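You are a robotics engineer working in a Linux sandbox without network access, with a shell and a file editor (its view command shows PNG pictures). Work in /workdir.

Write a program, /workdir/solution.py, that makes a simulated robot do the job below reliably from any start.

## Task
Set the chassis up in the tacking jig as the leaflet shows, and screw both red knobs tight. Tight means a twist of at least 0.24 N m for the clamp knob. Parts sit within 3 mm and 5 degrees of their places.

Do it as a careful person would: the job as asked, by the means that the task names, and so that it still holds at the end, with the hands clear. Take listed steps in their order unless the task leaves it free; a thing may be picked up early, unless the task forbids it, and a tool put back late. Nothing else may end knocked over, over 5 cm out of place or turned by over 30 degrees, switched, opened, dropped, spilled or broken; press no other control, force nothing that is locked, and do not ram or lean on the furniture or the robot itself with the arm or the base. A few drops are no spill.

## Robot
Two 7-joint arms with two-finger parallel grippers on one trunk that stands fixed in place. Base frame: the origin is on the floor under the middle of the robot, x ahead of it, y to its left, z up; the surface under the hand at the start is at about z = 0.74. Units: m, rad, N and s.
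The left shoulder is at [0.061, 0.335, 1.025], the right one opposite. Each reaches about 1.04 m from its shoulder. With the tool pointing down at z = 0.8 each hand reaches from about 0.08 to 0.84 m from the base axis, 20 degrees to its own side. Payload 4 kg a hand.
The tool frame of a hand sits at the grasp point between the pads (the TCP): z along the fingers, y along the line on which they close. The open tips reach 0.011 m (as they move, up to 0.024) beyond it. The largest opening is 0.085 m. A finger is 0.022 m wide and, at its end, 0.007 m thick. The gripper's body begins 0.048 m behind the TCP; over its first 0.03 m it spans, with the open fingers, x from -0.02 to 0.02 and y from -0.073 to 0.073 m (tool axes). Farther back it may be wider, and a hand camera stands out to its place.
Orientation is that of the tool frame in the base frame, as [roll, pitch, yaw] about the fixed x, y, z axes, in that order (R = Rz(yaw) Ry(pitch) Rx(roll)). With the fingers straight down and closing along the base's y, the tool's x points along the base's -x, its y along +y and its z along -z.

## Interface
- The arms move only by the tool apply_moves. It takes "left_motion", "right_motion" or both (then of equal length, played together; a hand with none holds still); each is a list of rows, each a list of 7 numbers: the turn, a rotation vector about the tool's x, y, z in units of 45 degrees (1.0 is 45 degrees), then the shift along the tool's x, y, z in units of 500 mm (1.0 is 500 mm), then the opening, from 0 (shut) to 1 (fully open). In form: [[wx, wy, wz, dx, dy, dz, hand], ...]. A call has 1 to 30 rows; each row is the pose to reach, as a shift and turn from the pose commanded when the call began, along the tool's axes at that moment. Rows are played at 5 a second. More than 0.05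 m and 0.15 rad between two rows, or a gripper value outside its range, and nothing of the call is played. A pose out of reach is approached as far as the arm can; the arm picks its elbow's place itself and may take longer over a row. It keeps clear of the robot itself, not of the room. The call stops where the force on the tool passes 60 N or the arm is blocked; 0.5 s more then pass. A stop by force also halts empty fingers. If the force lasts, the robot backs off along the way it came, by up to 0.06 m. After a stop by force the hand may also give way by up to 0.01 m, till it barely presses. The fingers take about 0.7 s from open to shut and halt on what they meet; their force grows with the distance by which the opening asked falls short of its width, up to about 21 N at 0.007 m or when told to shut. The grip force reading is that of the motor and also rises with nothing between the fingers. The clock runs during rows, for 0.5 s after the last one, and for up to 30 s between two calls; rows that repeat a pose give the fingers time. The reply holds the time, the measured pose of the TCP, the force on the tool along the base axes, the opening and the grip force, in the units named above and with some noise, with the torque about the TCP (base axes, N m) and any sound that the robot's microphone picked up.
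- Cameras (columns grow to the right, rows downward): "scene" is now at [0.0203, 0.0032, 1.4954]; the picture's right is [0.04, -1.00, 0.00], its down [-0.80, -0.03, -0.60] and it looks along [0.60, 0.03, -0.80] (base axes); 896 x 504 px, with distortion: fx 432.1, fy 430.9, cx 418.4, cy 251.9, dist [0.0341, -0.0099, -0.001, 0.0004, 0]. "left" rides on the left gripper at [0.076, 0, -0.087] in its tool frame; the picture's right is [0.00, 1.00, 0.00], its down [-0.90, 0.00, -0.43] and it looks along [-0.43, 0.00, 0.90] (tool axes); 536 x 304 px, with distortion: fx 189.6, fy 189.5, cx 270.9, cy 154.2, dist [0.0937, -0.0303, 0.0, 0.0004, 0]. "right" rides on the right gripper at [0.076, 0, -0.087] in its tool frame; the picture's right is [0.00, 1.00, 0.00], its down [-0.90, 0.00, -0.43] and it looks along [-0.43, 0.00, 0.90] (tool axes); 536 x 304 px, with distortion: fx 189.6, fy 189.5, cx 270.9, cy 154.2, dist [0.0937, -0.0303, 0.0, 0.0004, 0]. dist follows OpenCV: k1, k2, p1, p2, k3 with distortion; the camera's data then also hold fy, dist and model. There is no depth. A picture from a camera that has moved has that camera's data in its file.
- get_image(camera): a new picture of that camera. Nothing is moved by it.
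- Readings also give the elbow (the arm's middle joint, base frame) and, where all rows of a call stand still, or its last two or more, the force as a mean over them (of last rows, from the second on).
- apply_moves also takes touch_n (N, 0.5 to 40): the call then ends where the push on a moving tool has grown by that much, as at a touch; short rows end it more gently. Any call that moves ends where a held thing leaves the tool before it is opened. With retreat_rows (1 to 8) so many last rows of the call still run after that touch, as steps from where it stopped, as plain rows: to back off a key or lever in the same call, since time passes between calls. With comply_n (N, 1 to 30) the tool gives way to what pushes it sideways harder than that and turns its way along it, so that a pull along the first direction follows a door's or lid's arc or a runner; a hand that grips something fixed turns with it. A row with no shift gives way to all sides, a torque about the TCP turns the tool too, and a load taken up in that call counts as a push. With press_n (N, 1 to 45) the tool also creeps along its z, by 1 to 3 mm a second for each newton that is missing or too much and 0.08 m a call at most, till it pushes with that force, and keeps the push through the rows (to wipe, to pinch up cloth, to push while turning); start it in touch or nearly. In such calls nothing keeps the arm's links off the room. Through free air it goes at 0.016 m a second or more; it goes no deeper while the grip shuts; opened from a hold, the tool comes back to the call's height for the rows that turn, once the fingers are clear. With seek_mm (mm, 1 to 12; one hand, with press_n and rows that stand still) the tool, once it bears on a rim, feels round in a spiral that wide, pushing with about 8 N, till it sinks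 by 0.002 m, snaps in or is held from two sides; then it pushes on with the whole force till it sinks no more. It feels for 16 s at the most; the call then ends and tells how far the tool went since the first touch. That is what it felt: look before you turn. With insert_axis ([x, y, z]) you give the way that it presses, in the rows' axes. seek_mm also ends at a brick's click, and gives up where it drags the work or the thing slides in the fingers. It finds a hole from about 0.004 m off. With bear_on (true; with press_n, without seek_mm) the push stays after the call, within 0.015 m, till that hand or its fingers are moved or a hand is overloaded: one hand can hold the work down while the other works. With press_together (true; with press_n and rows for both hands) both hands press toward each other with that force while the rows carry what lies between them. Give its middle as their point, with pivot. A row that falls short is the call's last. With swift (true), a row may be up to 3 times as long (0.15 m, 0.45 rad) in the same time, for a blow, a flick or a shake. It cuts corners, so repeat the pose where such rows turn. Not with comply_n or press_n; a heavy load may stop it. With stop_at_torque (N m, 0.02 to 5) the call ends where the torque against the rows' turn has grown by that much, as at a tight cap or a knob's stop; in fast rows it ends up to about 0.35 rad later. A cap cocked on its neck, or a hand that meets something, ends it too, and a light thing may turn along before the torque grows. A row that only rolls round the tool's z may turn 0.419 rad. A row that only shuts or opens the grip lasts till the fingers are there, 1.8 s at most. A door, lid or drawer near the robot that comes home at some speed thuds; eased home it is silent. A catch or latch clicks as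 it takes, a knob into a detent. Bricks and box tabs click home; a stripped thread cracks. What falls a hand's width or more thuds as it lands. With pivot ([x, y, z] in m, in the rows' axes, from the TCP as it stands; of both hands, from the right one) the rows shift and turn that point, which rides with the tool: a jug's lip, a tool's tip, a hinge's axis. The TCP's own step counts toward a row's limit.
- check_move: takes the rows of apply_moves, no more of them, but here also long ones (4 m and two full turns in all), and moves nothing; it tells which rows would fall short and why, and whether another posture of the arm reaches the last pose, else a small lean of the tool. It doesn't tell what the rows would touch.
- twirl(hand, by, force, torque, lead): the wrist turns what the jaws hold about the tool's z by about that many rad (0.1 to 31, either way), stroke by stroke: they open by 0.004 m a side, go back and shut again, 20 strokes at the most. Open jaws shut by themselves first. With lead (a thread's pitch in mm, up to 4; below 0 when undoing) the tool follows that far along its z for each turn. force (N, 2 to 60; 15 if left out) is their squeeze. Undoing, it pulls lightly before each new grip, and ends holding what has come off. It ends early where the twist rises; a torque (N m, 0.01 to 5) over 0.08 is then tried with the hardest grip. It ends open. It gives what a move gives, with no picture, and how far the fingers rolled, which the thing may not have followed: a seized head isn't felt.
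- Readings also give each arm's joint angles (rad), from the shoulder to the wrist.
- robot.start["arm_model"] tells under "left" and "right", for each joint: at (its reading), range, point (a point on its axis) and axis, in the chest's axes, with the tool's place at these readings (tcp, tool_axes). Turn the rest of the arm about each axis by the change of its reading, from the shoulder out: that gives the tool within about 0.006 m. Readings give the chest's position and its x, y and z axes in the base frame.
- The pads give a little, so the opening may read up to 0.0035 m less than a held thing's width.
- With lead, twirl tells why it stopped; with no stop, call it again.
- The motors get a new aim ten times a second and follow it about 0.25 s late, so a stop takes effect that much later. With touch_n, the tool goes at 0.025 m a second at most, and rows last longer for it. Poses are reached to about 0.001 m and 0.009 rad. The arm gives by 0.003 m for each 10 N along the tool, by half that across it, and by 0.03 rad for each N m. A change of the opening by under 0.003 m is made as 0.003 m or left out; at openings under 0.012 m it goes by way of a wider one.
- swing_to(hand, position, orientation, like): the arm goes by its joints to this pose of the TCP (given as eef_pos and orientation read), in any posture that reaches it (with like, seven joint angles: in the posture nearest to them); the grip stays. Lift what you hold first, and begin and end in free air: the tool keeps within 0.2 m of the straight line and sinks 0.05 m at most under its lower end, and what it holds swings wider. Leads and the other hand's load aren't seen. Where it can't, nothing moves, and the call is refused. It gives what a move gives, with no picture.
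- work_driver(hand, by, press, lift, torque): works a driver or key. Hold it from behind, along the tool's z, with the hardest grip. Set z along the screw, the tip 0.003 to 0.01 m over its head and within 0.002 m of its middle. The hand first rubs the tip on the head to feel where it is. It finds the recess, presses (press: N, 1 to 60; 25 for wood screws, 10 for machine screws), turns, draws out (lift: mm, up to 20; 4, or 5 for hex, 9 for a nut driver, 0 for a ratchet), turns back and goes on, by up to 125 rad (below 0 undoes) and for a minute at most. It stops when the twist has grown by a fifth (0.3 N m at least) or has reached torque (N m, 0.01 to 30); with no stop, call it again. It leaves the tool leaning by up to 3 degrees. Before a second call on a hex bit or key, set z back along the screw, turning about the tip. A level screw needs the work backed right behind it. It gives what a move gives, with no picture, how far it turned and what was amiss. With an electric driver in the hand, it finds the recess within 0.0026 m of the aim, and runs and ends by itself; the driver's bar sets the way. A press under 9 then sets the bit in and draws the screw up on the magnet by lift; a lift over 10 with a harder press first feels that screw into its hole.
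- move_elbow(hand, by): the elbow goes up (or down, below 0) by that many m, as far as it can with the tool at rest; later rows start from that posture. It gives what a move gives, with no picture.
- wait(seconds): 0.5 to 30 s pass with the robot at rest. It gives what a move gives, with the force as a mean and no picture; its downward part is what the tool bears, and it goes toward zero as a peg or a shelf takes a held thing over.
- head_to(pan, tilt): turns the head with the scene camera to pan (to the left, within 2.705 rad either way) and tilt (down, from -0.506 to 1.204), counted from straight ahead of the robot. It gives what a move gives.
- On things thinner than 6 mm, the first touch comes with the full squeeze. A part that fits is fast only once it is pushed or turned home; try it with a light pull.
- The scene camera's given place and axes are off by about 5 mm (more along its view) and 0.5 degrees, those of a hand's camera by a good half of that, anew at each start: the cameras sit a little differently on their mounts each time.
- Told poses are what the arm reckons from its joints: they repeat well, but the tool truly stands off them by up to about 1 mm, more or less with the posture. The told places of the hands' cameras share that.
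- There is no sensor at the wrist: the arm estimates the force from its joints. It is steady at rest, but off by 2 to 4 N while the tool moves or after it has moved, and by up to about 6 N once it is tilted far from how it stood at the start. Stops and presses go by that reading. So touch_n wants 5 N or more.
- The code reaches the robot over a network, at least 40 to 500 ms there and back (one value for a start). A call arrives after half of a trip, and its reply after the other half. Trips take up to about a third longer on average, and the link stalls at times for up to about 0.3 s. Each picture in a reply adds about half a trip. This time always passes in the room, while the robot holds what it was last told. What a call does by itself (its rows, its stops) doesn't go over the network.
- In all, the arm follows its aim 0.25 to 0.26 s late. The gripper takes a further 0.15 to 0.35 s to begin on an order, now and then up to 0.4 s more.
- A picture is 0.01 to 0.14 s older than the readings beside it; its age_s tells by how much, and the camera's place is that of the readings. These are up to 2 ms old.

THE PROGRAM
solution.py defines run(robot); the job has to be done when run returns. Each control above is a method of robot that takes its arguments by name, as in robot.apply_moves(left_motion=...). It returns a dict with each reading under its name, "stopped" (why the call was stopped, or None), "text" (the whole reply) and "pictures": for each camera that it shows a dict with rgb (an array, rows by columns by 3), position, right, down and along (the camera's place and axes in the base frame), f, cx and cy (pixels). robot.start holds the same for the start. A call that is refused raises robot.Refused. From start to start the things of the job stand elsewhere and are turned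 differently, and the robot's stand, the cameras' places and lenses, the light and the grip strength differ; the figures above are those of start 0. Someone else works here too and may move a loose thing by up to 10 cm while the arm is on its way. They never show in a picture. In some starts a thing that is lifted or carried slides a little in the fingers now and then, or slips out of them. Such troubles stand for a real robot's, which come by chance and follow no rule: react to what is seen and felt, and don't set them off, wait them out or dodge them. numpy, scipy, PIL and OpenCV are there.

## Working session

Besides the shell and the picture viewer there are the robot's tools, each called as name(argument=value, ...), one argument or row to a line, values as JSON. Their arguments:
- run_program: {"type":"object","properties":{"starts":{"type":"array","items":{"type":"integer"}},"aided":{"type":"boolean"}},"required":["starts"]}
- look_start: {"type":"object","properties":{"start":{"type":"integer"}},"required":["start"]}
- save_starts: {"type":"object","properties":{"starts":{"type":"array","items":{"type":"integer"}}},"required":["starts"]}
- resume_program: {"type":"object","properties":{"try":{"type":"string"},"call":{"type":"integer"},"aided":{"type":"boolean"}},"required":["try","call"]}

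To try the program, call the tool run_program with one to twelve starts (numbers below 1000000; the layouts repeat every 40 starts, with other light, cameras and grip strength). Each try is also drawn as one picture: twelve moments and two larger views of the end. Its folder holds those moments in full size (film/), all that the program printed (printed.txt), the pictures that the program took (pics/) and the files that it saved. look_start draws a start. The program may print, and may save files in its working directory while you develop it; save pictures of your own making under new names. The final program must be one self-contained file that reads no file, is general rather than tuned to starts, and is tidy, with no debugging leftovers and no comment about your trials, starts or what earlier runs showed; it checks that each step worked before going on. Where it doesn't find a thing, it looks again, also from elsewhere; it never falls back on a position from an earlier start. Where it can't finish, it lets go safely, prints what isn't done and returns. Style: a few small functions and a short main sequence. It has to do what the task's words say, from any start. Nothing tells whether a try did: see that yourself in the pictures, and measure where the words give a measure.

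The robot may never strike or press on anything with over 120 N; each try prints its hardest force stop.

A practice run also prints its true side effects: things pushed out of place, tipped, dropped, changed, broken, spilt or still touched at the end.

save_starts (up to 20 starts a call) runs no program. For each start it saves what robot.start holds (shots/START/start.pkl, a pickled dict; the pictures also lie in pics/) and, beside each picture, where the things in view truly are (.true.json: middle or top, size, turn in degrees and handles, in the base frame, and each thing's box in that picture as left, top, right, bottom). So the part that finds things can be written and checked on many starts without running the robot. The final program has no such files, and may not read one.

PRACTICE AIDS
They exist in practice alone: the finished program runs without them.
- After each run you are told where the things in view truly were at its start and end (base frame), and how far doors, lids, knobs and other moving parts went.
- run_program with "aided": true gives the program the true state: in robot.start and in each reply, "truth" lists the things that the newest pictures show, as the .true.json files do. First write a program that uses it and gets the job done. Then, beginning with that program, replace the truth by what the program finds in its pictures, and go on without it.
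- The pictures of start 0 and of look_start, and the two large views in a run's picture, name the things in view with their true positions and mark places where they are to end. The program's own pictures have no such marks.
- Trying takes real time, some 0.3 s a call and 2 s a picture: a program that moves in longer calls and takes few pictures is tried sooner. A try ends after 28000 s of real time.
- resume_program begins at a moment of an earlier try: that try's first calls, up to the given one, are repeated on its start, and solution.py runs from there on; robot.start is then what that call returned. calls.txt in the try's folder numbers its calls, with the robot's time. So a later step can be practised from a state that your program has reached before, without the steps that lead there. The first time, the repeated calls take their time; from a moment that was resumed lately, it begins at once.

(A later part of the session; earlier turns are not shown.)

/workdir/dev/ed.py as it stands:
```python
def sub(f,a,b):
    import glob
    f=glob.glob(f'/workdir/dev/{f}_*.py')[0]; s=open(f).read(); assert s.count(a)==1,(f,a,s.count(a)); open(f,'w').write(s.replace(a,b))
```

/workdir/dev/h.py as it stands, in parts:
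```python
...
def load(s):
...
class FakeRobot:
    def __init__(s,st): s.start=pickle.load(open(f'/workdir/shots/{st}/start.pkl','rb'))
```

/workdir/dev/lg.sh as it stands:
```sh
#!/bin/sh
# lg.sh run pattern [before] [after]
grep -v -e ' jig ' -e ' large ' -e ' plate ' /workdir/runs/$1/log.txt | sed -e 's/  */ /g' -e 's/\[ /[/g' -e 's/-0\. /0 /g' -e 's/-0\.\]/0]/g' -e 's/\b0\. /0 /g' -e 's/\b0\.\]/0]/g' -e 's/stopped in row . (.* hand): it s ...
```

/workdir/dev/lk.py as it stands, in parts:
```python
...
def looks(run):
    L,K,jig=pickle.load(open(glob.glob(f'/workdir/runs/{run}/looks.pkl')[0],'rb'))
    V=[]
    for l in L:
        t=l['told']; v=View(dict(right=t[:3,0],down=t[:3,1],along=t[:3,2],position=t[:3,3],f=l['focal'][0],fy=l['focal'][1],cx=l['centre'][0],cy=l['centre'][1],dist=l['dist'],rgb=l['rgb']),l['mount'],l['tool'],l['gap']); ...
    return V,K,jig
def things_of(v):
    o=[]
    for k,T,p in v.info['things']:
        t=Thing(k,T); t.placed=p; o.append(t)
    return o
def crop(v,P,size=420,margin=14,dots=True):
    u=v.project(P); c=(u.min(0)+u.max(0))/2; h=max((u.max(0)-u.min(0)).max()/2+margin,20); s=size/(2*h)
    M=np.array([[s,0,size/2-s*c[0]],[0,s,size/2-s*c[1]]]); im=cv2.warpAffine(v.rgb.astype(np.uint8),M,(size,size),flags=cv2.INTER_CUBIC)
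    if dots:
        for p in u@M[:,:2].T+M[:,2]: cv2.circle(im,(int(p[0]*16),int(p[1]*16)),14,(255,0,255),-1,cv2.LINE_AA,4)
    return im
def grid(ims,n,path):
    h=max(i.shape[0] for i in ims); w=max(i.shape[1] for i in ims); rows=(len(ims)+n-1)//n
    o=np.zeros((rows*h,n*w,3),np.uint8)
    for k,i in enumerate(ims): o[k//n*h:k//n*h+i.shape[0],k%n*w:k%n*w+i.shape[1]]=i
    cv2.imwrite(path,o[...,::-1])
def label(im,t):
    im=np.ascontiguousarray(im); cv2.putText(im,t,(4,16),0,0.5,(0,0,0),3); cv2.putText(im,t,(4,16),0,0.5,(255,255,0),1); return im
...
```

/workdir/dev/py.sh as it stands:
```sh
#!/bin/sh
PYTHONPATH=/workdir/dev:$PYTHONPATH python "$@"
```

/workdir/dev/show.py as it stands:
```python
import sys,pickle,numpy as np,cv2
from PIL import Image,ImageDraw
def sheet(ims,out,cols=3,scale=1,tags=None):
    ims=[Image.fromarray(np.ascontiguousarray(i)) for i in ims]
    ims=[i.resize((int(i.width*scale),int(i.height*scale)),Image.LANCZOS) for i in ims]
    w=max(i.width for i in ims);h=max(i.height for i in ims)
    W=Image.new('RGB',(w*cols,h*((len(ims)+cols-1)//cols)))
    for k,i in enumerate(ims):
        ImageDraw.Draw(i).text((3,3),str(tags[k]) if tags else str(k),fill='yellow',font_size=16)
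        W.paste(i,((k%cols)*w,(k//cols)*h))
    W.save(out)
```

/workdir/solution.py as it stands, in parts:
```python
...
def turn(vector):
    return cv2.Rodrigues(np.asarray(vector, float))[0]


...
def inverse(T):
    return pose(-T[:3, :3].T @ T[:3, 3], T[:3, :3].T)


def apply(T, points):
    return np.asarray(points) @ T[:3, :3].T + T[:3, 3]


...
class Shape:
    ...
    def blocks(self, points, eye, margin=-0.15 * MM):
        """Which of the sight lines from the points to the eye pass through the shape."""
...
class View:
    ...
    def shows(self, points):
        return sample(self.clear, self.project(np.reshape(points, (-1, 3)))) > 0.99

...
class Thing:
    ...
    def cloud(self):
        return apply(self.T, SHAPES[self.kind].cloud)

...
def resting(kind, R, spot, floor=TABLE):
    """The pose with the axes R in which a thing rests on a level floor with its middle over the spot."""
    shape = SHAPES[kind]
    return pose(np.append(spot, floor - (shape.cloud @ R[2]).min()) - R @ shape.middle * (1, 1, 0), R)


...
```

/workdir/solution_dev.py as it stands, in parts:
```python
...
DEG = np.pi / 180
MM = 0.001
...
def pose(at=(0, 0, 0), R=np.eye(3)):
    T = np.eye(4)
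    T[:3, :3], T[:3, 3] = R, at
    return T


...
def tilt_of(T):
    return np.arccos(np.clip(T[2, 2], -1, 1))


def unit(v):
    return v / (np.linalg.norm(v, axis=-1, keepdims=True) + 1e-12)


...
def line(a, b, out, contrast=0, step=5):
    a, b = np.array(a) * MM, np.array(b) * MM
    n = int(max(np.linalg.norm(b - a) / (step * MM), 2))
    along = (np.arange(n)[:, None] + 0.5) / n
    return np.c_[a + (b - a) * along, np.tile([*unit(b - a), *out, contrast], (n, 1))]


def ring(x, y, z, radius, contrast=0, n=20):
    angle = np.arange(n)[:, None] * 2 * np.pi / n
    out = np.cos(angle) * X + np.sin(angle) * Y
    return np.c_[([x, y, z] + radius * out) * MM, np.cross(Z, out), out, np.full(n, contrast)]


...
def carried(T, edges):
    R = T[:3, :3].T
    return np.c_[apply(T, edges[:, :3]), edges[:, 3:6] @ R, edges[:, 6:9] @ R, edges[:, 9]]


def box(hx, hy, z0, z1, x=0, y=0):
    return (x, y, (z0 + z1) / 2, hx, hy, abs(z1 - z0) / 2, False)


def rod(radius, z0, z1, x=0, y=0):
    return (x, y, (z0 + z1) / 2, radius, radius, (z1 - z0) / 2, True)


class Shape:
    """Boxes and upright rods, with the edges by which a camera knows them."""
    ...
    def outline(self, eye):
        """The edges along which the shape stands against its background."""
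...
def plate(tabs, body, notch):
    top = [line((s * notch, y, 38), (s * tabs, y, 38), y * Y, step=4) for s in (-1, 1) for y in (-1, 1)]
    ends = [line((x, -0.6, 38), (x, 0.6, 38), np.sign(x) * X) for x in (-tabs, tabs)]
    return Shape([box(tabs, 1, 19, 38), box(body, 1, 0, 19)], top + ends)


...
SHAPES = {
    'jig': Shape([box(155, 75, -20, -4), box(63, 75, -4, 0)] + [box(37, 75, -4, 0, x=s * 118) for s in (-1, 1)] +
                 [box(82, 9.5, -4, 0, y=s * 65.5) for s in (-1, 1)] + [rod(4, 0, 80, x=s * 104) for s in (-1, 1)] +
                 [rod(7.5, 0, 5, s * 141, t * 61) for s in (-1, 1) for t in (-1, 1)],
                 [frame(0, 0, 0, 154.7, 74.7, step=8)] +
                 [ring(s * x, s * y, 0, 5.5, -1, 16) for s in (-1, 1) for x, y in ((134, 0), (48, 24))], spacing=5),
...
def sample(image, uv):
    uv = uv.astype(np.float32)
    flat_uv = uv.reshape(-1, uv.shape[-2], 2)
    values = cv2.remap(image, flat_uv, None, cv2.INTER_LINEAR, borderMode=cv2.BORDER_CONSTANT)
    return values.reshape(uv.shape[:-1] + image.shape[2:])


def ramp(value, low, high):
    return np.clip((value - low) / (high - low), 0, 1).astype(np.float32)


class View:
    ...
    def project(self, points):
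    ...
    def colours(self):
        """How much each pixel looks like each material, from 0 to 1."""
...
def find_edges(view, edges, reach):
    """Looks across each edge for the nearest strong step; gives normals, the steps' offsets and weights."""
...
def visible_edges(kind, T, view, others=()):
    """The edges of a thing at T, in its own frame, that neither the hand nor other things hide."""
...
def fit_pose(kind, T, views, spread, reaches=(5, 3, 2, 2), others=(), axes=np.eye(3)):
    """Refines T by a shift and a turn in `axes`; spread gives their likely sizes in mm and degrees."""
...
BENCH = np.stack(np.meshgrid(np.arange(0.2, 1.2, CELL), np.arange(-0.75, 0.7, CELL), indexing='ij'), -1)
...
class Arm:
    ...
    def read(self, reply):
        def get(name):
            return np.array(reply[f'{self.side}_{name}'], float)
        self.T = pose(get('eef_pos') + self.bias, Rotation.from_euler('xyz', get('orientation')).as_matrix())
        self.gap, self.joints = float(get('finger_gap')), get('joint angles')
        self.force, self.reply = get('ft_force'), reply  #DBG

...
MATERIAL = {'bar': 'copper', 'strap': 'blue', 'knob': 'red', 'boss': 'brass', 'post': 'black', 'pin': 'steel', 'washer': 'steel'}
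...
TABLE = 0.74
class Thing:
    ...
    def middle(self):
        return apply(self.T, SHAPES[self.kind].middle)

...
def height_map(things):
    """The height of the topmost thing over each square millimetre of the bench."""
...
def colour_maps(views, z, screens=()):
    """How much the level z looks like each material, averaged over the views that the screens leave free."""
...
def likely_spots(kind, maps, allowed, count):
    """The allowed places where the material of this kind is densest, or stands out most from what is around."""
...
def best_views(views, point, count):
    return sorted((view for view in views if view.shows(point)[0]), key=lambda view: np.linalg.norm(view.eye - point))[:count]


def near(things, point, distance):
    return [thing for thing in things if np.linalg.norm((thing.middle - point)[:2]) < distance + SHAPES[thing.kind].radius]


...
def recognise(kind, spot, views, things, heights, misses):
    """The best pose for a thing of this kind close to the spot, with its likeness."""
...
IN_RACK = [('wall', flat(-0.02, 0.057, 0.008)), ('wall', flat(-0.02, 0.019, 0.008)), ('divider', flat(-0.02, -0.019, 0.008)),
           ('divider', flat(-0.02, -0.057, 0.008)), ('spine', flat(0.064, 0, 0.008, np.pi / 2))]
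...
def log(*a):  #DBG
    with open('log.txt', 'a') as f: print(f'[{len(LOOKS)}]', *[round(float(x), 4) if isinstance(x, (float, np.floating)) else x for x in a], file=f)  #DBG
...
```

```bash
cd /workdir/dev; cat > /tmp/a.py <<'E'
from lk import *
ims=[]
for run,ids,p in (('018_start9',(243,244,261,262),(0.73,-0.09,0.775)),('018_start5',(41,42,43,44),(0.634,-0.158,0.748)),('018_start5',(47,48,49,50),(0.701,-0.29,0.768))):
    V,K,jig=looks(run)
    for i in ids:
        P=np.array(p)+np.random.uniform(-.035,.035,(300,3))
        ims.append(label(crop(V[i-1],P,380,dots=False),f'{run} {i}'))
grid(ims,4,'/workdir/v/a.png')
E
./py.sh /tmp/a.py
```

```text
(no output)
```

View /workdir/v/a.png

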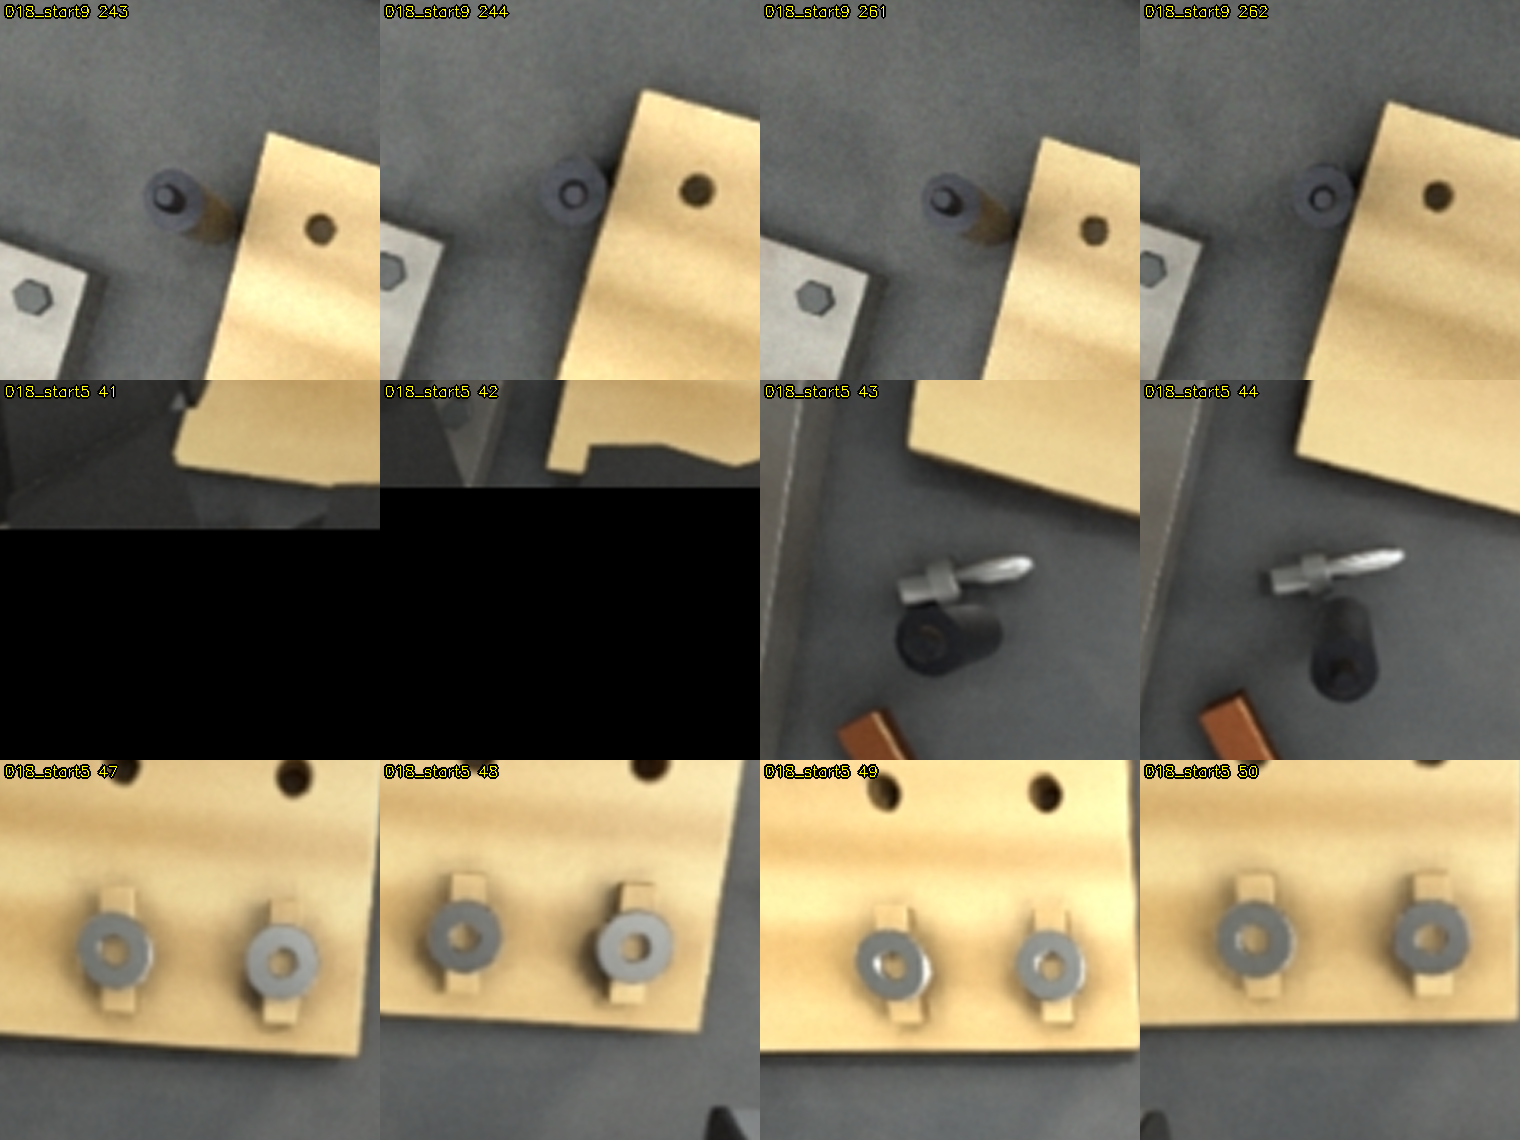

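```bash
cd /workdir/dev; cat t20.py; ls ../runs | tr '\n' ' '; python - <<'E'
import pickle
L,K,j=pickle.load(open('/workdir/runs/018_start9/looks.pkl','rb'))
print(L[243]['truth'][:2], len(L[243]['truth']))
E
```

```text
from lk import *
import h
# re-run recognise on the close looks of runs: best score per rest tilt
def by_tilt(kind,spot,views,others):
    keep=h.RESTS[kind]; out=[]
    for t in keep:
        h.RESTS[kind]=(t,); out.append(recognise(kind,spot,views,others,height_map(others),[]))
    h.RESTS[kind]=keep; return out
def soft(kind,T,views,others):
    tot=[]
    for v in views:
        e=carried(T,visible_edges(kind,T,v,others))
        if len(e)<4: continue
        n,t,w=find_edges(v,e,2); tot+=list(w*np.exp(-(((v.project(e[:,:3])*n).sum(1)-t)/0.9)**2))
    return np.mean(tot)
def iou(kind,T,views):
    a=b=0
    for v in views:
        m=np.zeros(v.clear.shape,np.uint8)
        for sk in SHAPES[kind].skins: cv2.fillConvexPoly(m,cv2.convexHull((v.project(apply(T,sk))*16).round().astype(np.int32)),255,cv2.LINE_8,4)
        band=cv2.dilate(m,np.ones((21,21)))>0; m=m>0; c=v.colours[MATERIAL[kind]]*v.clear
        a+=c[m].sum(); b+=v.clear[m].sum()+c[band&~m].sum()
    return a/b
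IMS=[]
for run in sys.argv[2:]:
    V,K,jig=looks(run)
    for i,kind,T,tag in K:
        if tag!='again' or kind not in sys.argv[1].split(','): continue
        v=V[i]; p=Thing(kind,T); others=[t for t in things_of(v) if not(t.kind==kind and np.linalg.norm(t.middle-p.middle)<0.03)]
        tr=[t for t in v.info['truth'] or [] if kind in t['name'] and np.linalg.norm(t['centre']-p.middle)<0.02]
        r=by_tilt(kind,p.middle[:2],V[i-1:i+1],others)
        print(run,i+1,kind,' '.join(f'{t}: {s:.2f} {soft(kind,P,V[i-1:i+1],near(others,p.middle,.05)):.2f} {iou(kind,P,V[i-1:i+1]):.2f} |' for t,(s,P) in zip(RESTS[kind],r)),'TRUE',[(t['tilt'],t['foot_top_z']) for t in tr],flush=True)
        if kind=='boss' and r[1][0]>r[0][0] and len(IMS)<16:
            for w in V[i-1:i+1]: IMS+=[crop(w,apply(r[1][1],visible_edges(kind,r[1][1],w)[:,:3]),300,8,d) for d in (0,1)]
IMS and grid(IMS,4,'/workdir/v/a.png')
003_start0 004_start0 005_start0 006_start0 007_start0 008_start8 009_start5 010_start5 011_start0 011_start10 011_start15 011_start18 011_start22 011_start24 011_start25 011_start26 011_start38 011_start39 011_start7 011_start9 012_start1 012_start2 012_start3 012_start4 013_start0 013_start1 013_start2 013_start3 013_start4 013_start8 016_start0 016_start10 016_start2 016_start5 016_start7 016_start9 017_start0 018_start0 018_start2 018_start22 018_start5 018_start7 018_start9 [{'name': 'chassis channel', 'centre': [0.621, 0.1, 0.788], 'size': [0.16, 0.1, 0.04], 'yaw': 90.0, 'tilt': 0, 'foot_top_z': [0.768, 0.808]}, {'name': 'spine plate', 'centre': [0.621, 0.1, 0.789], 'size': [0.156, 0.002, 0.038], 'yaw': 91.0, 'tilt': 0, 'foot_top_z': [0.77, 0.808]}] 16
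```

```bash
cd /workdir/dev; cat > t21.py <<'E'
# dataset of true and false close finds -> /tmp/ds_*.pkl
from lk import *
import h
out=[]
for run in sys.argv[2:]:
    V,K,jig=looks(run)
    for i,kind,T,tag in K:
        if tag!='again' or kind not in MATERIAL: continue
        v=V[i]; p=Thing(kind,T); views=V[i-1:i+1]; all_=things_of(v)
        others=[t for t in all_ if not(t.kind==kind and np.linalg.norm(t.middle-p.middle)<0.03)]
        tr=[t for t in v.info['truth'] or [] if kind in t['name'] and np.linalg.norm(t['centre']-p.middle)<0.005]
        if not tr: continue
        s,P=recognise(kind,p.middle[:2],views,others,height_map(others),[])
        out.append((run,i,kind,P,s,True))
        big=[t for t in all_ if t.placed or t.kind not in MATERIAL]; H=height_map(big)
        maps=[colour_maps(views,TABLE+z) for z in (0.01,0.028)]
        ok=np.linalg.norm(BENCH-p.middle[:2],axis=2)<0.08
        for k in ('pin','washer','post','boss'):
            for spot in likely_spots(k,maps,ok,1)[:1]:
                if any(t.kind==k and np.linalg.norm(t.middle[:2]-spot)<0.04 for t in all_) or k==kind: continue
                s,P=recognise(k,spot,views,big,H,[])
                on=[t.kind for t in all_ if t.kind in MATERIAL and np.linalg.norm(t.middle[:2]-Thing(k,P).middle[:2])<0.015]
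                out.append((run,i,k,P,s,on[0] if on else False))
    pickle.dump(out,open(f'/tmp/ds_{sys.argv[1]}.pkl','wb'))
E
(timeout 570 ./py.sh t21.py a 018_start0 018_start2 018_start5 016_start10 016_start2 016_start5 &) ; timeout 570 ./py.sh t21.py b 018_start7 018_start9 018_start22 016_start7 016_start9 016_start0; sleep 5; ls -la /tmp/ds_*
```

```text
-rw-r--r-- 1 agent agent 39660 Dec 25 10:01 /tmp/ds_a.pkl
-rw-r--r-- 1 agent agent 54800 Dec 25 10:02 /tmp/ds_b.pkl
```

```bash
cd /workdir/dev; cat > t22.py <<'E'
from lk import *
import h
D=sum((pickle.load(open(f,'rb')) for f in glob.glob('/tmp/ds_*.pkl')),[]); D.sort(key=lambda d:d[0])
def feats(kind,T,views,others):
    S=[];C=[];W=[];S2=[]
    for view in views:
        e=carried(T,visible_edges(kind,T,view,others))
        if len(e)<4: continue
        uv=view.project(e[:,:3]); along=unit(view.project(e[:,:3]+1e-4*e[:,3:6])-uv)@(1,1j)
        S+=list(-(sample(view.directions,uv)@(1,1j)*along.conj()**2).real)
        gy,gx=np.gradient(cv2.GaussianBlur(np.log(view.rgb+25),(0,0),0.8),axis=(0,1))
        d=np.dstack([(gx*gx-gy*gy).mean(2),2*(gx*gy).mean(2)])/((gx*gx+gy*gy).mean(2,keepdims=True)+0.015**2)
        S2+=list(-(sample(d,uv)@(1,1j)*along.conj()**2).real)
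        C+=list(sample(view.colours[MATERIAL[kind]],view.project(e[:,:3]+2.5*MM*e[:,6:9]*np.where(e[:,9:]<0,1,-1))))
        n,t,w=find_edges(view,e,2); W+=list((w>0.1)*(abs((uv*n).sum(1)-t)<0.8))
    n=len(S)+10
    return np.array([sum(S),sum(S2),sum(C),sum(W)])/n
R=[];cur=None
for run,i,kind,P,s,lab in D:
    if run!=cur: V,K,jig=looks(run); cur=run
    p=Thing(kind,P); others=[t for t in things_of(V[i]) if (t.placed or t.kind not in MATERIAL or (lab is True and np.linalg.norm(t.middle-p.middle)>0.02 and t.kind!=kind))]
    R.append((run,i+1,kind,lab,s,feats(kind,P,V[i-1:i+1],near(others,p.middle,.05)),round(tilt_of(P)/DEG)))
pickle.dump(R,open('/tmp/feats.pkl','wb'))
for kind in MATERIAL:
    print(kind)
    for r in sorted([r for r in R if r[2]==kind and r[3] is True],key=lambda r:r[4])[:5]: print('  T',r[0],r[1],round(r[4],2),r[5],r[6])
    for r in sorted([r for r in R if r[2]==kind and r[3] is not True],key=lambda r:-r[4])[:7]: print('  F',r[0],r[1],round(r[4],2),r[5],r[6],r[3])
E
./py.sh t22.py
```

```text
bar
  T 018_start2 52 0.79 [0.806 0.871 0.751 0.752] 10
  T 016_start7 75 0.79 [0.761 0.833 0.871 0.827] 6
  T 016_start2 73 0.8 [0.847 0.872 0.682 0.826] 90
  T 016_start2 28 0.83 [0.896 0.916 0.661 0.809] 0
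  T 018_start2 28 0.84 [0.897 0.919 0.692 0.871] 0
strap
  T 018_start22 132 0.81 [0.754 0.796 0.943 0.883] 90
  T 018_start5 232 0.87 [0.864 0.894 0.898 0.882] 0
  T 018_start7 160 0.89 [0.86  0.902 0.97  0.774] 0
  T 016_start9 170 0.91 [0.884 0.909 0.972 0.859] 0
  T 018_start9 292 0.91 [0.885 0.911 0.972 0.826] 0
knob
boss
  T 016_start5 144 0.54 [0.52  0.554 0.589 0.495] 90
  T 018_start5 152 0.55 [0.519 0.557 0.624 0.553] 90
  T 016_start5 180 0.6 [0.542 0.572 0.73  0.58 ] 90
  T 016_start5 220 0.6 [0.563 0.597 0.683 0.674] 90
  T 016_start9 104 0.61 [0.569 0.624 0.706 0.565] 90
  F 018_start7 70 0.47 [0.401 0.445 0.632 0.482] 90 False
  F 016_start9 77 0.42 [0.375 0.378 0.537 0.682] 89 False
  F 016_start7 47 0.32 [0.252 0.3   0.481 0.571] 90 False
  F 016_start9 164 0.29 [0.39  0.5   0.062 0.157] 12 False
  F 018_start22 150 0.29 [0.41  0.422 0.011 0.455] 97 False
  F 018_start22 162 0.28 [0.342 0.39  0.144 0.286] 13 False
  F 018_start7 172 0.26 [0.335 0.411 0.087 0.248] 19 False
post
  T 016_start9 164 0.53 [0.567 0.577 0.444 0.783] 0
  T 018_start9 286 0.55 [0.606 0.627 0.434 0.828] 0
  T 018_start22 102 0.57 [0.649 0.727 0.4   0.878] 0
  T 018_start0 94 0.65 [0.733 0.813 0.447 0.802] 0
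  T 018_start5 188 0.66 [0.755 0.849 0.441 0.822] 0
  F 016_start5 120 0.47 [0.675 0.698 0.    0.737] 90 False
  F 016_start9 80 0.36 [0.442 0.5   0.162 0.295] 0 knob
  F 016_start9 69 0.34 [0.476 0.504 0.011 0.694] 98 False
  F 016_start5 111 0.32 [0.431 0.471 0.069 0.4  ] 90 bar
  F 018_start22 30 0.32 [0.456 0.493 0.008 0.418] 90 False
  F 016_start9 63 0.32 [0.425 0.483 0.076 0.252] 0 False
  F 016_start5 56 0.32 [0.451 0.475 0.006 0.344] 90 False
pin
  T 018_start9 74 0.52 [0.404 0.451 0.775 0.314] 90
  T 016_start9 75 0.55 [0.439 0.492 0.807 0.439] 90
  T 018_start5 130 0.55 [0.428 0.43  0.849 0.544] 86
  T 016_start5 123 0.56 [0.458 0.503 0.802 0.691] 0
  T 018_start9 120 0.56 [0.469 0.523 0.789 0.361] 90
  F 018_start9 188 0.63 [0.692 0.715 0.47  0.648] 13 boss
  F 016_start9 98 0.62 [0.69  0.72  0.458 0.69 ] 12 boss
  F 018_start9 196 0.62 [0.72  0.758 0.385 0.659] 13 boss
  F 018_start9 162 0.59 [0.651 0.661 0.46  0.689] 12 boss
  F 018_start2 74 0.59 [0.692 0.712 0.359 0.677] 13 boss
  F 018_start22 56 0.58 [0.629 0.664 0.466 0.695] 12 boss
  F 018_start2 80 0.57 [0.637 0.661 0.401 0.612] 11 boss
washer
  T 018_start5 238 0.47 [0.579 0.686 0.221 0.775] 0
  T 016_start9 182 0.6 [0.694 0.763 0.378 0.839] 0
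  T 018_start7 172 0.6 [0.676 0.759 0.421 0.799] 0
  T 018_start22 162 0.61 [0.736 0.826 0.302 0.774] 0
  T 018_start0 118 0.63 [0.762 0.839 0.308 0.772] 0
  F 018_start5 188 0.52 [0.499 0.54  0.552 0.486] 0 False
  F 018_start9 222 0.49 [0.407 0.442 0.67  0.5  ] 0 False
  F 016_start9 142 0.48 [0.389 0.482 0.701 0.5  ] 0 False
  F 018_start22 56 0.44 [0.503 0.639 0.301 0.356] 0 boss
  F 018_start5 138 0.44 [0.278 0.388 0.812 0.256] 0 pin
  F 016_start5 129 0.44 [0.289 0.413 0.778 0.268] 0 pin
  F 016_start7 84 0.43 [0.265 0.296 0.814 0.348] 0 pin
```

```bash
cd /workdir/dev; cat ed.py; cat h.py; cat > /tmp/a.py <<'E'
from lk import *
import h
V,K,jig=looks('018_start9')
def test():
    for ids in ((243,244),(261,262),(285,286)):
        v=[V[i-1] for i in ids]; others=[t for t in things_of(v[1]) if not(t.kind=='post' and t.middle[0]>0.7)]
        s,T=recognise('post',np.array([0.729,-0.09]),v,others,height_map(others),[]); print(ids,round(s,2),T[:3,3]*1000,tilt_of(T)/DEG)
test()
for marks in ([ring(0,0,60,9)],[ring(0,0,68,3.5,n=14)],[ring(0,0,60,9),ring(0,0,68,3.5,n=14)],[ring(0,0,60,9),ring(0,0,68,3,n=14),ring(0,0,60,4,n=14)]):
    SHAPES['post']=Shape([rod(5, 0, 12), rod(9, 12, 60), rod(3.7, 60, 68)],marks, outlined=True); print(); test()
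E
./py.sh /tmp/a.py
```

```text
def sub(f,a,b):
    import glob
    f=glob.glob(f'/workdir/dev/{f}_*.py')[0]; s=open(f).read(); assert s.count(a)==1,(f,a,s.count(a)); open(f,'w').write(s.replace(a,b))
import pickle,json,time,sys,glob,os
sys.path.insert(0,'/workdir/dev')
from show import sheet
exec(compile(''.join(open(f).read() for f in sorted(glob.glob('/workdir/dev/p[0-9]_*.py'))),'/workdir/solution_dev.py','exec'))
open('/workdir/solution_dev.py','w').write(''.join(open(f).read() for f in sorted(glob.glob('/workdir/dev/p[0-9]_*.py'))))
np.set_printoptions(precision=3,suppress=True,linewidth=170)
NAMES={'chassis channel':'channel','spine plate':'spine','vented end wall':'wall','arched divider':'divider','copper backing bar':'bar','locating pin':'pin','weld boss':'boss','heel post':'post','clamp strap':'strap','thick washer':'washer','clamp knob':'knob'}
STARTS=[0,5,7,9,10,15,18,22,24,25,26,38,39]
def load(s):
    f=[f for f in sorted(glob.glob(f'/workdir/runs/01[0-2]_start{s}/shots.pkl'))][-1]
    S=pickle.load(open(f,'rb')); mounts={k:np.zeros(6) for k in ('left','right','scene')}
    V=[]; truth=[]
    for p in S:
        v=View(p,mounts[p['side']],p['T'],p['gap']); v.side=p['side']; v.tag=p['tag']; V.append(v)
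        for t in p['truth'] or []:
            k=NAMES.get(t['name'],t['name'])
            if not any(u['kind']==k and np.allclose(u['centre'],t['centre'],atol=0.004) for u in truth): truth.append(dict(t,kind=k))
    return V,truth
def overlay(v,P,scale=4,margin=10,size=None):
    u=v.project(P); lo=np.maximum(u.min(0)-margin,0).astype(int); hi=np.minimum(u.max(0)+margin,v.size).astype(int)
    if size: scale=size/max(hi-lo)
    im=cv2.resize(v.rgb[lo[1]:hi[1],lo[0]:hi[0]].astype(np.uint8),None,fx=scale,fy=scale,interpolation=cv2.INTER_CUBIC)
    for p in (u-lo+.5)*scale-.5: cv2.circle(im,(int(p[0]*16),int(p[1]*16)),14,(255,0,255),-1,cv2.LINE_AA,4)
    return im
def loadcal(s):
    V,truth=load(s); out,m=pickle.load(open(f'/tmp/cal{s}.pkl','rb'))
    for v in V: v.mount[:]=m[v.side]
    return V,truth,out
def rect(v,o,ex,ey,w,h,res=0.001,step=0.05):
    a=np.arange(-w/2,w/2,res); b=np.arange(-h/2,h/2,res); A,B=np.meshgrid(a,b)
    im=sample(v.rgb,v.project(np.array(o)+A[...,None]*ex+B[...,None]*ey)).astype(np.uint8)
    for k in range(-20,21):
        x=int(round((k*step+w/2)/res)); y=int(round((k*step+h/2)/res)); c=(255,0,0) if k==0 else (0,255,255)
        if 0<=x<im.shape[1]: im[::5,x]=c
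        if 0<=y<im.shape[0]: im[y,::5]=c
    return im
class FakeRobot:
    def __init__(s,st): s.start=pickle.load(open(f'/workdir/shots/{st}/start.pkl','rb'))
(243, 244) 0.38 [729.462 -89.928 739.855] 2.699869328381916e-06
(261, 262) 0.36 [729.467 -90.123 740.006] 4.436338000413295e-06
(285, 286) 0.55 [728.889 -90.283 739.854] 3.52019892386405e-06

(243, 244) 0.37 [729.454 -89.989 739.776] 3.818191820832846e-06
(261, 262) 0.36 [729.386 -90.243 740.058] 5.598568198963992e-06
(285, 286) 0.54 [728.9   -90.261 739.787] 4.7536104815230715e-06

(243, 244) 0.38 [729.449 -89.9   739.839] 2.091309789151873e-06
(261, 262) 0.36 [729.498 -90.072 739.942] 4.094554566467037e-06
(285, 286) 0.52 [728.867 -90.286 739.93 ] 3.306651113363206e-06

(243, 244) 0.37 [729.438 -89.943 739.742] 3.1945284701301985e-06
(261, 262) 0.36 [729.384 -90.181 739.981] 5.915117333884395e-06
(285, 286) 0.51 [728.889 -90.274 739.841] 4.436338000413295e-06

(243, 244) 0.39 [729.422 -89.957 739.847] 4.353408482428142e-06
(261, 262) 0.37 [729.332 -90.182 740.169] 4.7536104815230715e-06
(285, 286) 0.53 [728.898 -90.228 739.806] 5.399738656763834e-06
```

```bash
cd /workdir/dev; mkdir -p bak018; cp p[0-9]_*.py bak018/; cp ../solution.py solution_018.py; cat > /tmp/a.py <<'E'
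from lk import *
# rectified faces of plates from logged views
ims=[]
V,K,jig=looks('018_start2')
T=resting('spine',turn(-73*DEG*Z)@turn(90*DEG*X),np.array([0.729,0.329]),0.758)
def face(v,T,w=0.18):
    a=np.arange(-w/2,w/2,0.00025); b=np.arange(0.048,-0.01,-0.00025); A,B=np.meshgrid(a,b)
    im=sample(v.rgb,v.project(apply(T,np.dstack([A,0*A,B])))).astype(np.uint8)
    for x in range(-80,81,10): im[::6,int((x*MM+w/2)/0.00025)]=(255,0,0) if x==0 else (0,255,255)
    for z in range(0,41,10): im[int((0.048-z*MM)/0.00025),::6]=(0,255,255)
    return im
ims+=[face(V[108],T)]
for run in ('018_start2','018_start0','018_start7'):
    V,K,jig=looks(run)
    for kind in ('wall','divider'):
        best=[]
        for v in V:
            for t in things_of(v):
                if t.kind==kind and v.shows(t.middle)[0]:
                    e=apply(inverse(t.T),v.eye)-Z*0.019; d=np.linalg.norm(e)
                    pts=t.cloud[::5]; hid=np.zeros(len(pts),bool)
                    for o in things_of(v):
                        if o.kind!=kind or np.linalg.norm(o.middle-t.middle)>0.005: hid|=SHAPES[o.kind].blocks(apply(inverse(o.T),pts),apply(inverse(o.T),v.eye))
                    best.append((abs(e[1])/d**2*(1-hid.mean())**2*v.shows(pts).mean()**2,v,t.T))
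        s,v,T=max(best,key=lambda b:b[0]); ims.append(face(v,T))
grid(ims,2,'/workdir/v/a.png')
E
./py.sh /tmp/a.py
```

```text
(no output)
```

View /workdir/v/a.png

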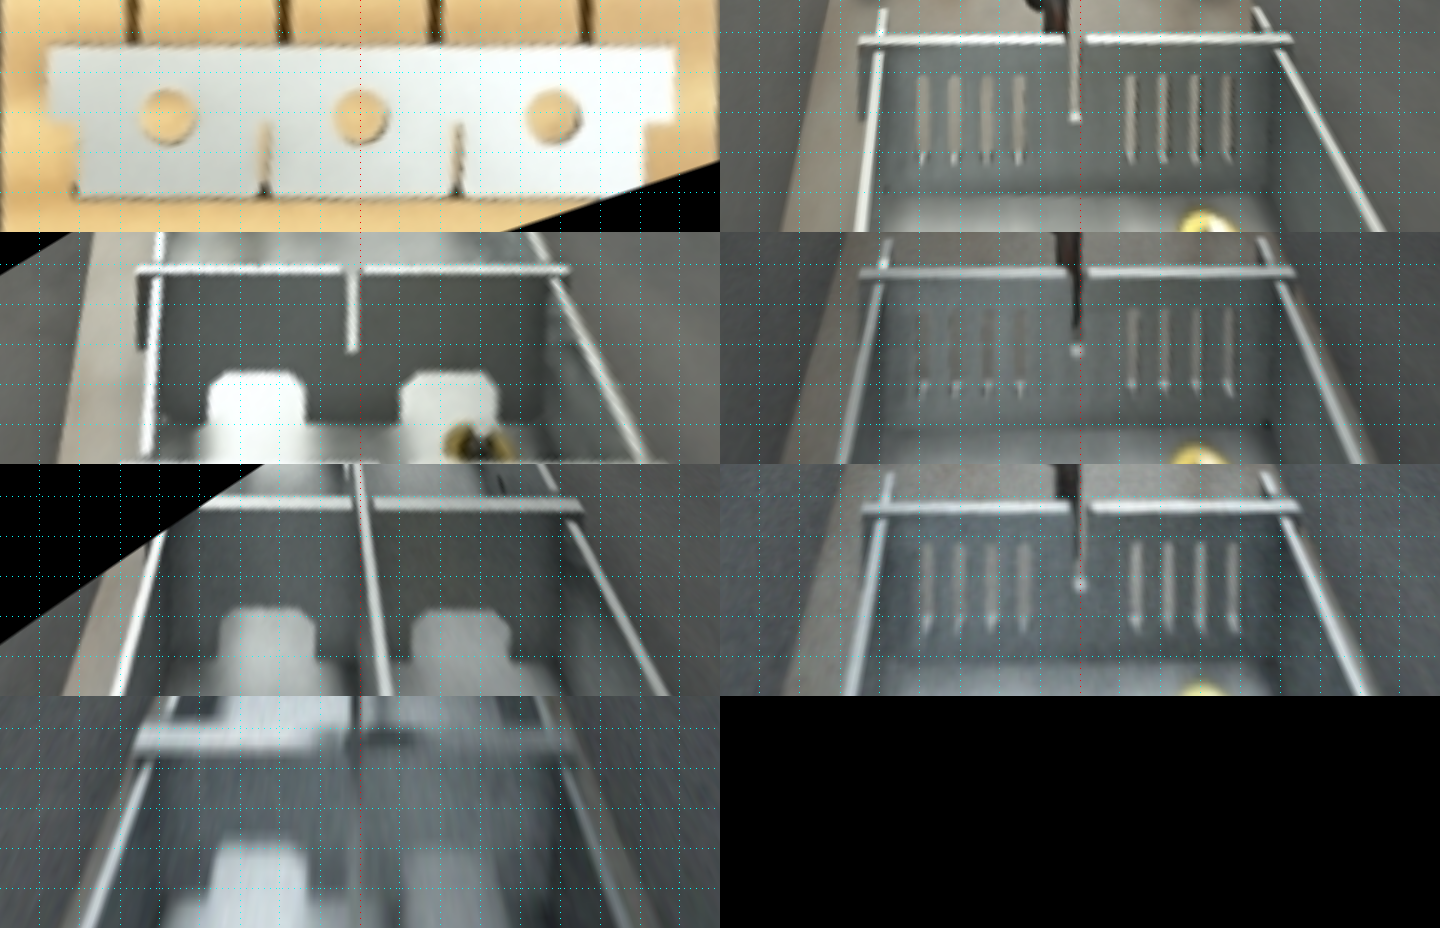

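```bash
cd /workdir/dev; for s in 0 2 5 7 9 22; do echo == $s; ./lg.sh 018_start$s 'PLAN|lower|seek|draw' | awk '/PLAN/{printf "\n%s %s: ", $3, $4; s=($0 ~ / seat /)} /lower|seek/{ if(s){ match($0,/\[[^]]*\] *\[/); t=$0; sub(/^\[[0-9]*\] /,"",t); sub(/\].*/,"]",t); printf "%s ", t}}' | grep -E 'lower' | grep -E '^(wall|divider|spine|channel)' | cut -c1-220; done
```

```text
== 0
channel left: lower [-0.22 0.29 0.88] 
wall left: lower [0.15 -0.06 -0.49] 
wall left: lower [-2.26 -0.78 13.01] seek [-4.39 -0.22 11.29] seek [-1.4 -1.05 10.2 ] lower [0.88 -1.5 3.39] lower [-0.04 -0.34 -1.57] 
divider left: lower [-0.12 -0.14 -1.09] 
divider left: lower [-0.22 -0.12 7.41] seek [-4.02 0.17 0.13] 
spine left: lower [0.05 -0.3 1.28] 
== 2
channel left: lower [-0.32 0.45 1.23] 
wall left: lower [0.01 -0.02 0.42] 
wall left: lower [0.81 -0.55 -0.09] 
divider left: lower [0.03 -0.05 -0.18] 
divider left: lower [0.28 0.08 -0.17] 
== 5
channel right: lower [-0.29 -0.07 0.43] 
wall left: lower [0.39 -0.27 0.13] 
wall left: lower [0.12 -0.04 0.57] 
divider left: lower [0.59 0.15 -0.03] 
divider left: lower [0.44 0.19 -0.05] 
spine left: lower [0.66 -0.47 18.59] seek [0.64 2.35 -0.11] 
== 7
channel right: lower [0.33 0.13 0.48] 
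wall left: lower [0.34 0.14 0.46] 
wall left: lower [0.18 -0.35 -0.34] 
divider left: lower [0.4 -0.06 1.91] 
divider left: lower [-0.02 -0.2 0.28] 
spine left: lower [0.4 0.27 0.38] 
== 9
channel right: lower [-0.49 -0.1 0.51] 
wall left: lower [0.29 -0.08 4.21] seek [-0.58 -1.34 2.95] seek [1.27 -1.09 1.94] 
wall left: lower [0.49 -0.01 0.07] 
divider left: lower [0.11 -0.3 0.12] 
divider left: lower [0.22 -0.09 0.19] 
spine left: lower [0.41 -0.3 0.08] 
== 22
channel left: lower [0.1 0.23 1.56] 
wall left: lower [0.35 0 -0.57] 
wall left: lower [0.81 -0.55 13.4 ] seek [7.22 -1.56 12.88] seek [6.14 -2.51 12.54] lower [3.28 -0.95 8.91] lower [0.41 -0.77 7.9 ] seek [-1.59 0.82 1.75] 
wall left: lower [1.25 -0.49 34.02] seek [6.13 -0.31 25.73] seek [4.01 -5.36 7.97] lower [1.75 -1.94 -2.05] lower [0.32 -0.57 35.65] seek [3.05 -0.37 29.29] seek [7.03 -0.42 9.2 ] lower [0.92 -0.89 2.98] lower [-0.45 -0.
divider left: lower [0.25 0.14 -0.1 ] 
divider left: lower [0.61 -0.3 0.33] 
spine left: lower [0.19 -0.62 17.91] seek [-0.89 3. -0.37] 
```

```bash
cd /workdir/dev; cat > /tmp/e1.py <<'E'
from ed import sub
# ---- shapes
sub('p1','''    def __init__(self, solids, marks=(), outlined=False, spacing=4):
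        self.solids = [(np.array(s[:3]) * MM, np.array(s[3:6]) * MM, s[6]) for s in solids]
        self.marks = np.vstack([np.zeros((0, 10)), *marks])
''','''    def __init__(self, solids, marks=(), face=(), outlined=False, spacing=4):
        self.solids = [(np.array(s[:3]) * MM, np.array(s[3:6]) * MM, s[6]) for s in solids]
        self.marks, self.face = (np.vstack([np.zeros((0, 10)), *edges]) for edges in (marks, face))
''')
sub('p1','''        edges = self.marks
        if self.outlined:
            grazing = self.solids[0][2] and abs(unit(eye - self.middle)[2]) < 0.35
            edges = self.outline(eye) if grazing else np.vstack([self.outline(eye), edges])
''','''        edges, sight = self.marks, unit(eye - self.middle)
        if self.outlined:
            grazing = self.solids[0][2] and abs(sight[2]) < 0.35
            edges = self.outline(eye) if grazing else np.vstack([self.outline(eye), edges])
        elif abs(sight[1]) > 0.45:
            edges = np.vstack([edges, carried(pose(np.sign(sight[1]) * MM * Y, turn(90 * DEG * X)), self.face)])
''')
sub('p1','''def plate(tabs, body, notch):
    top = [line((s * notch, y, 38), (s * tabs, y, 38), y * Y, step=4) for s in (-1, 1) for y in (-1, 1)]
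    ends = [line((x, -0.6, 38), (x, 0.6, 38), np.sign(x) * X) for x in (-tabs, tabs)]
    return Shape([box(tabs, 1, 19, 38), box(body, 1, 0, 19)], top + ends)
''','''def plate(tabs, body, notch, cut_outs, holes=()):
    """A sheet that stands on its long edge; the cut-outs in its face are chains of corners on its right half."""
    top = [line((s * notch, y, 38), (s * tabs, y, 38), y * Y, step=4) for s in (-1, 1) for y in (-1, 1)]
    ends = [line((x, -0.6, 38), (x, 0.6, 38), np.sign(x) * X) for x in (-tabs, tabs)]
    face = [ring(x, 20, 0, 7, n=12) for x in holes]
    for chain in [[(tabs, 38), (tabs, 19), (body, 19), (body, 0)], *cut_outs]:
        for (x0, z0), (x1, z1) in zip(chain, chain[1:]):
            face += [line((s * x0, z0, 0), (s * x1, z1, 0), unit(np.array([s * (z0 - z1), x1 - x0, 0])), step=3.5) for s in (-1, 1)]
    return Shape([box(tabs, 1, 19, 38), box(body, 1, 0, 19)], top + ends, face)
''')
sub('p1','''    'wall': plate(54, 47.5, 3),
    'divider': plate(54, 47.5, 3),
    'spine': plate(78, 70.5, 0),
''','''    'wall': plate(54, 47.5, 3, [[(47, 0), (0, 0)], [(1.3, 19), (1.3, 38)]] +
                  [[(x + 1.5 * s, 20 - 9 * s), (x + 1.5 * s, 20 + 9 * s)] for x in (14, 22, 30, 38) for s in (-1, 1)]),
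    'divider': plate(54, 47.5, 3, [[(47, 0), (36, 0), (36, 9), (32, 13), (16, 13), (12, 9), (12, 0), (0, 0)], [(1.3, 19), (1.3, 38)]]),
    'spine': plate(78, 70.5, 0, [[(70, 0), (25.3, 0), (25.3, 19)], [(22.7, 19), (22.7, 0), (0, 0)]], holes=(-48, 0, 48)),
''')
sub('p2','''        speckle = cv2.GaussianBlur(abs(light + 128 / 60 - around), (0, 0), 2)
''','''        speckle = cv2.GaussianBlur(abs(light + 128 / 60 - around), (0, 0), 2)
        grey = ramp(-abs(warm + yellow), -0.4, -0.2) * ramp(light, -1.0, -0.6)
''')
sub('p2',''''steel': ramp(speckle, 0.01, 0.05) * ramp(-abs(warm + yellow), -0.4, -0.2) * ramp(light, -1.0, -0.6)}''',
''''steel': ramp(speckle, 0.01, 0.05) * grey, 'grey': grey}''')
E
./py.sh /tmp/e1.py; cat > /tmp/a.py <<'E'
from lk import *
import h
# rack slot shares, with faces, for present and empty slots
for run in ('018_start0','018_start2','018_start5','018_start7','018_start9','018_start22'):
    V,K,jig=looks(run); L=open(f'/workdir/runs/{run}/log.txt').read().split('\n')
    ends=sorted({int(l[1:l.index(']')]) for l in L if ' plate wall' in l})
    for e in ends[:1]+ends[-1:]:
        views=V[e-16:e]; th=next(things_of(v) for v in V[e:]+V[::-1] if any(t.kind=='rack' for t in things_of(v))); rack=[t for t in th if t.kind=='rack'][0]
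        bv=best_views(views,rack.middle,4); slots=[Thing(k,rack.T@T) for k,T in IN_RACK]
        print(run,e,[round(float(fit_pose(s.kind,s.T,bv,(2,2,0,0,0,1),(3,2,2),[rack]+[o for o in slots if o is not s])[1]),2) for s in slots],[l.split('plate')[1] for l in L if l.startswith(f'[{e}] plate')][:3])
E
./py.sh /tmp/a.py
```

```text
018_start0 26 [0.9, 0.89, 0.92, 0.84, 0.78] [' wall [0.98, 0.9]', ' divider [0.98, 0.87]', ' spine [0.8]']
018_start0 146 [0.17, 0.25, 0.16, 0.29, 0.38] [' wall [0.3, 0.21]', ' divider [0.31, 0.16]', ' spine [0.38]']
018_start2 26 [0.91, 0.9, 0.92, 0.89, 0.66] [' wall [0.94, 0.91]', ' divider [0.98, 0.96]', ' spine [0.87]']
018_start2 230 [0.19, 0.25, 0.36, 0.19, 0.27] [' wall [0.42, 0.41]', ' divider [0.37, 0.21]', ' spine [0.48]']
018_start5 26 [0.74, 0.77, 0.71, 0.74, 0.66] [' wall [0.81, 0.7]', ' divider [0.92, 0.69]', ' spine [0.76]']
018_start5 222 [0.17, 0.23, 0.27, 0.23, 0.24] [' wall [0.27, 0.19]', ' divider [0.28, 0.26]', ' spine [0.24]']
018_start7 26 [0.8, 0.89, 0.9, 0.9, 0.83] [' wall [0.97, 0.97]', ' divider [0.98, 0.97]', ' spine [0.89]']
018_start7 146 [0.32, 0.26, 0.18, 0.17, 0.5] [' wall [0.36, 0.28]', ' divider [0.18, 0.1]', ' spine [0.5]']
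018_start9 26 [0.85, 0.88, 0.94, 0.91, 0.76] [' wall [0.95, 0.85]', ' divider [0.99, 0.96]', ' spine [0.76]']
018_start9 284 [0.21, 0.24, 0.22, 0.19, 0.4] [' wall [0.21, 0.21]', ' divider [0.19, 0.17]', ' spine [0.4]']
018_start22 26 [0.94, 0.88, 0.91, 0.86, 0.84] [' wall [0.97, 0.96]', ' divider [0.99, 0.88]', ' spine [0.87]']
018_start22 288 [0.33, 0.32, 0.27, 0.23, 0.5] [' wall [0.39, 0.38]', ' divider [0.48, 0.11]', ' spine [0.5]']
```

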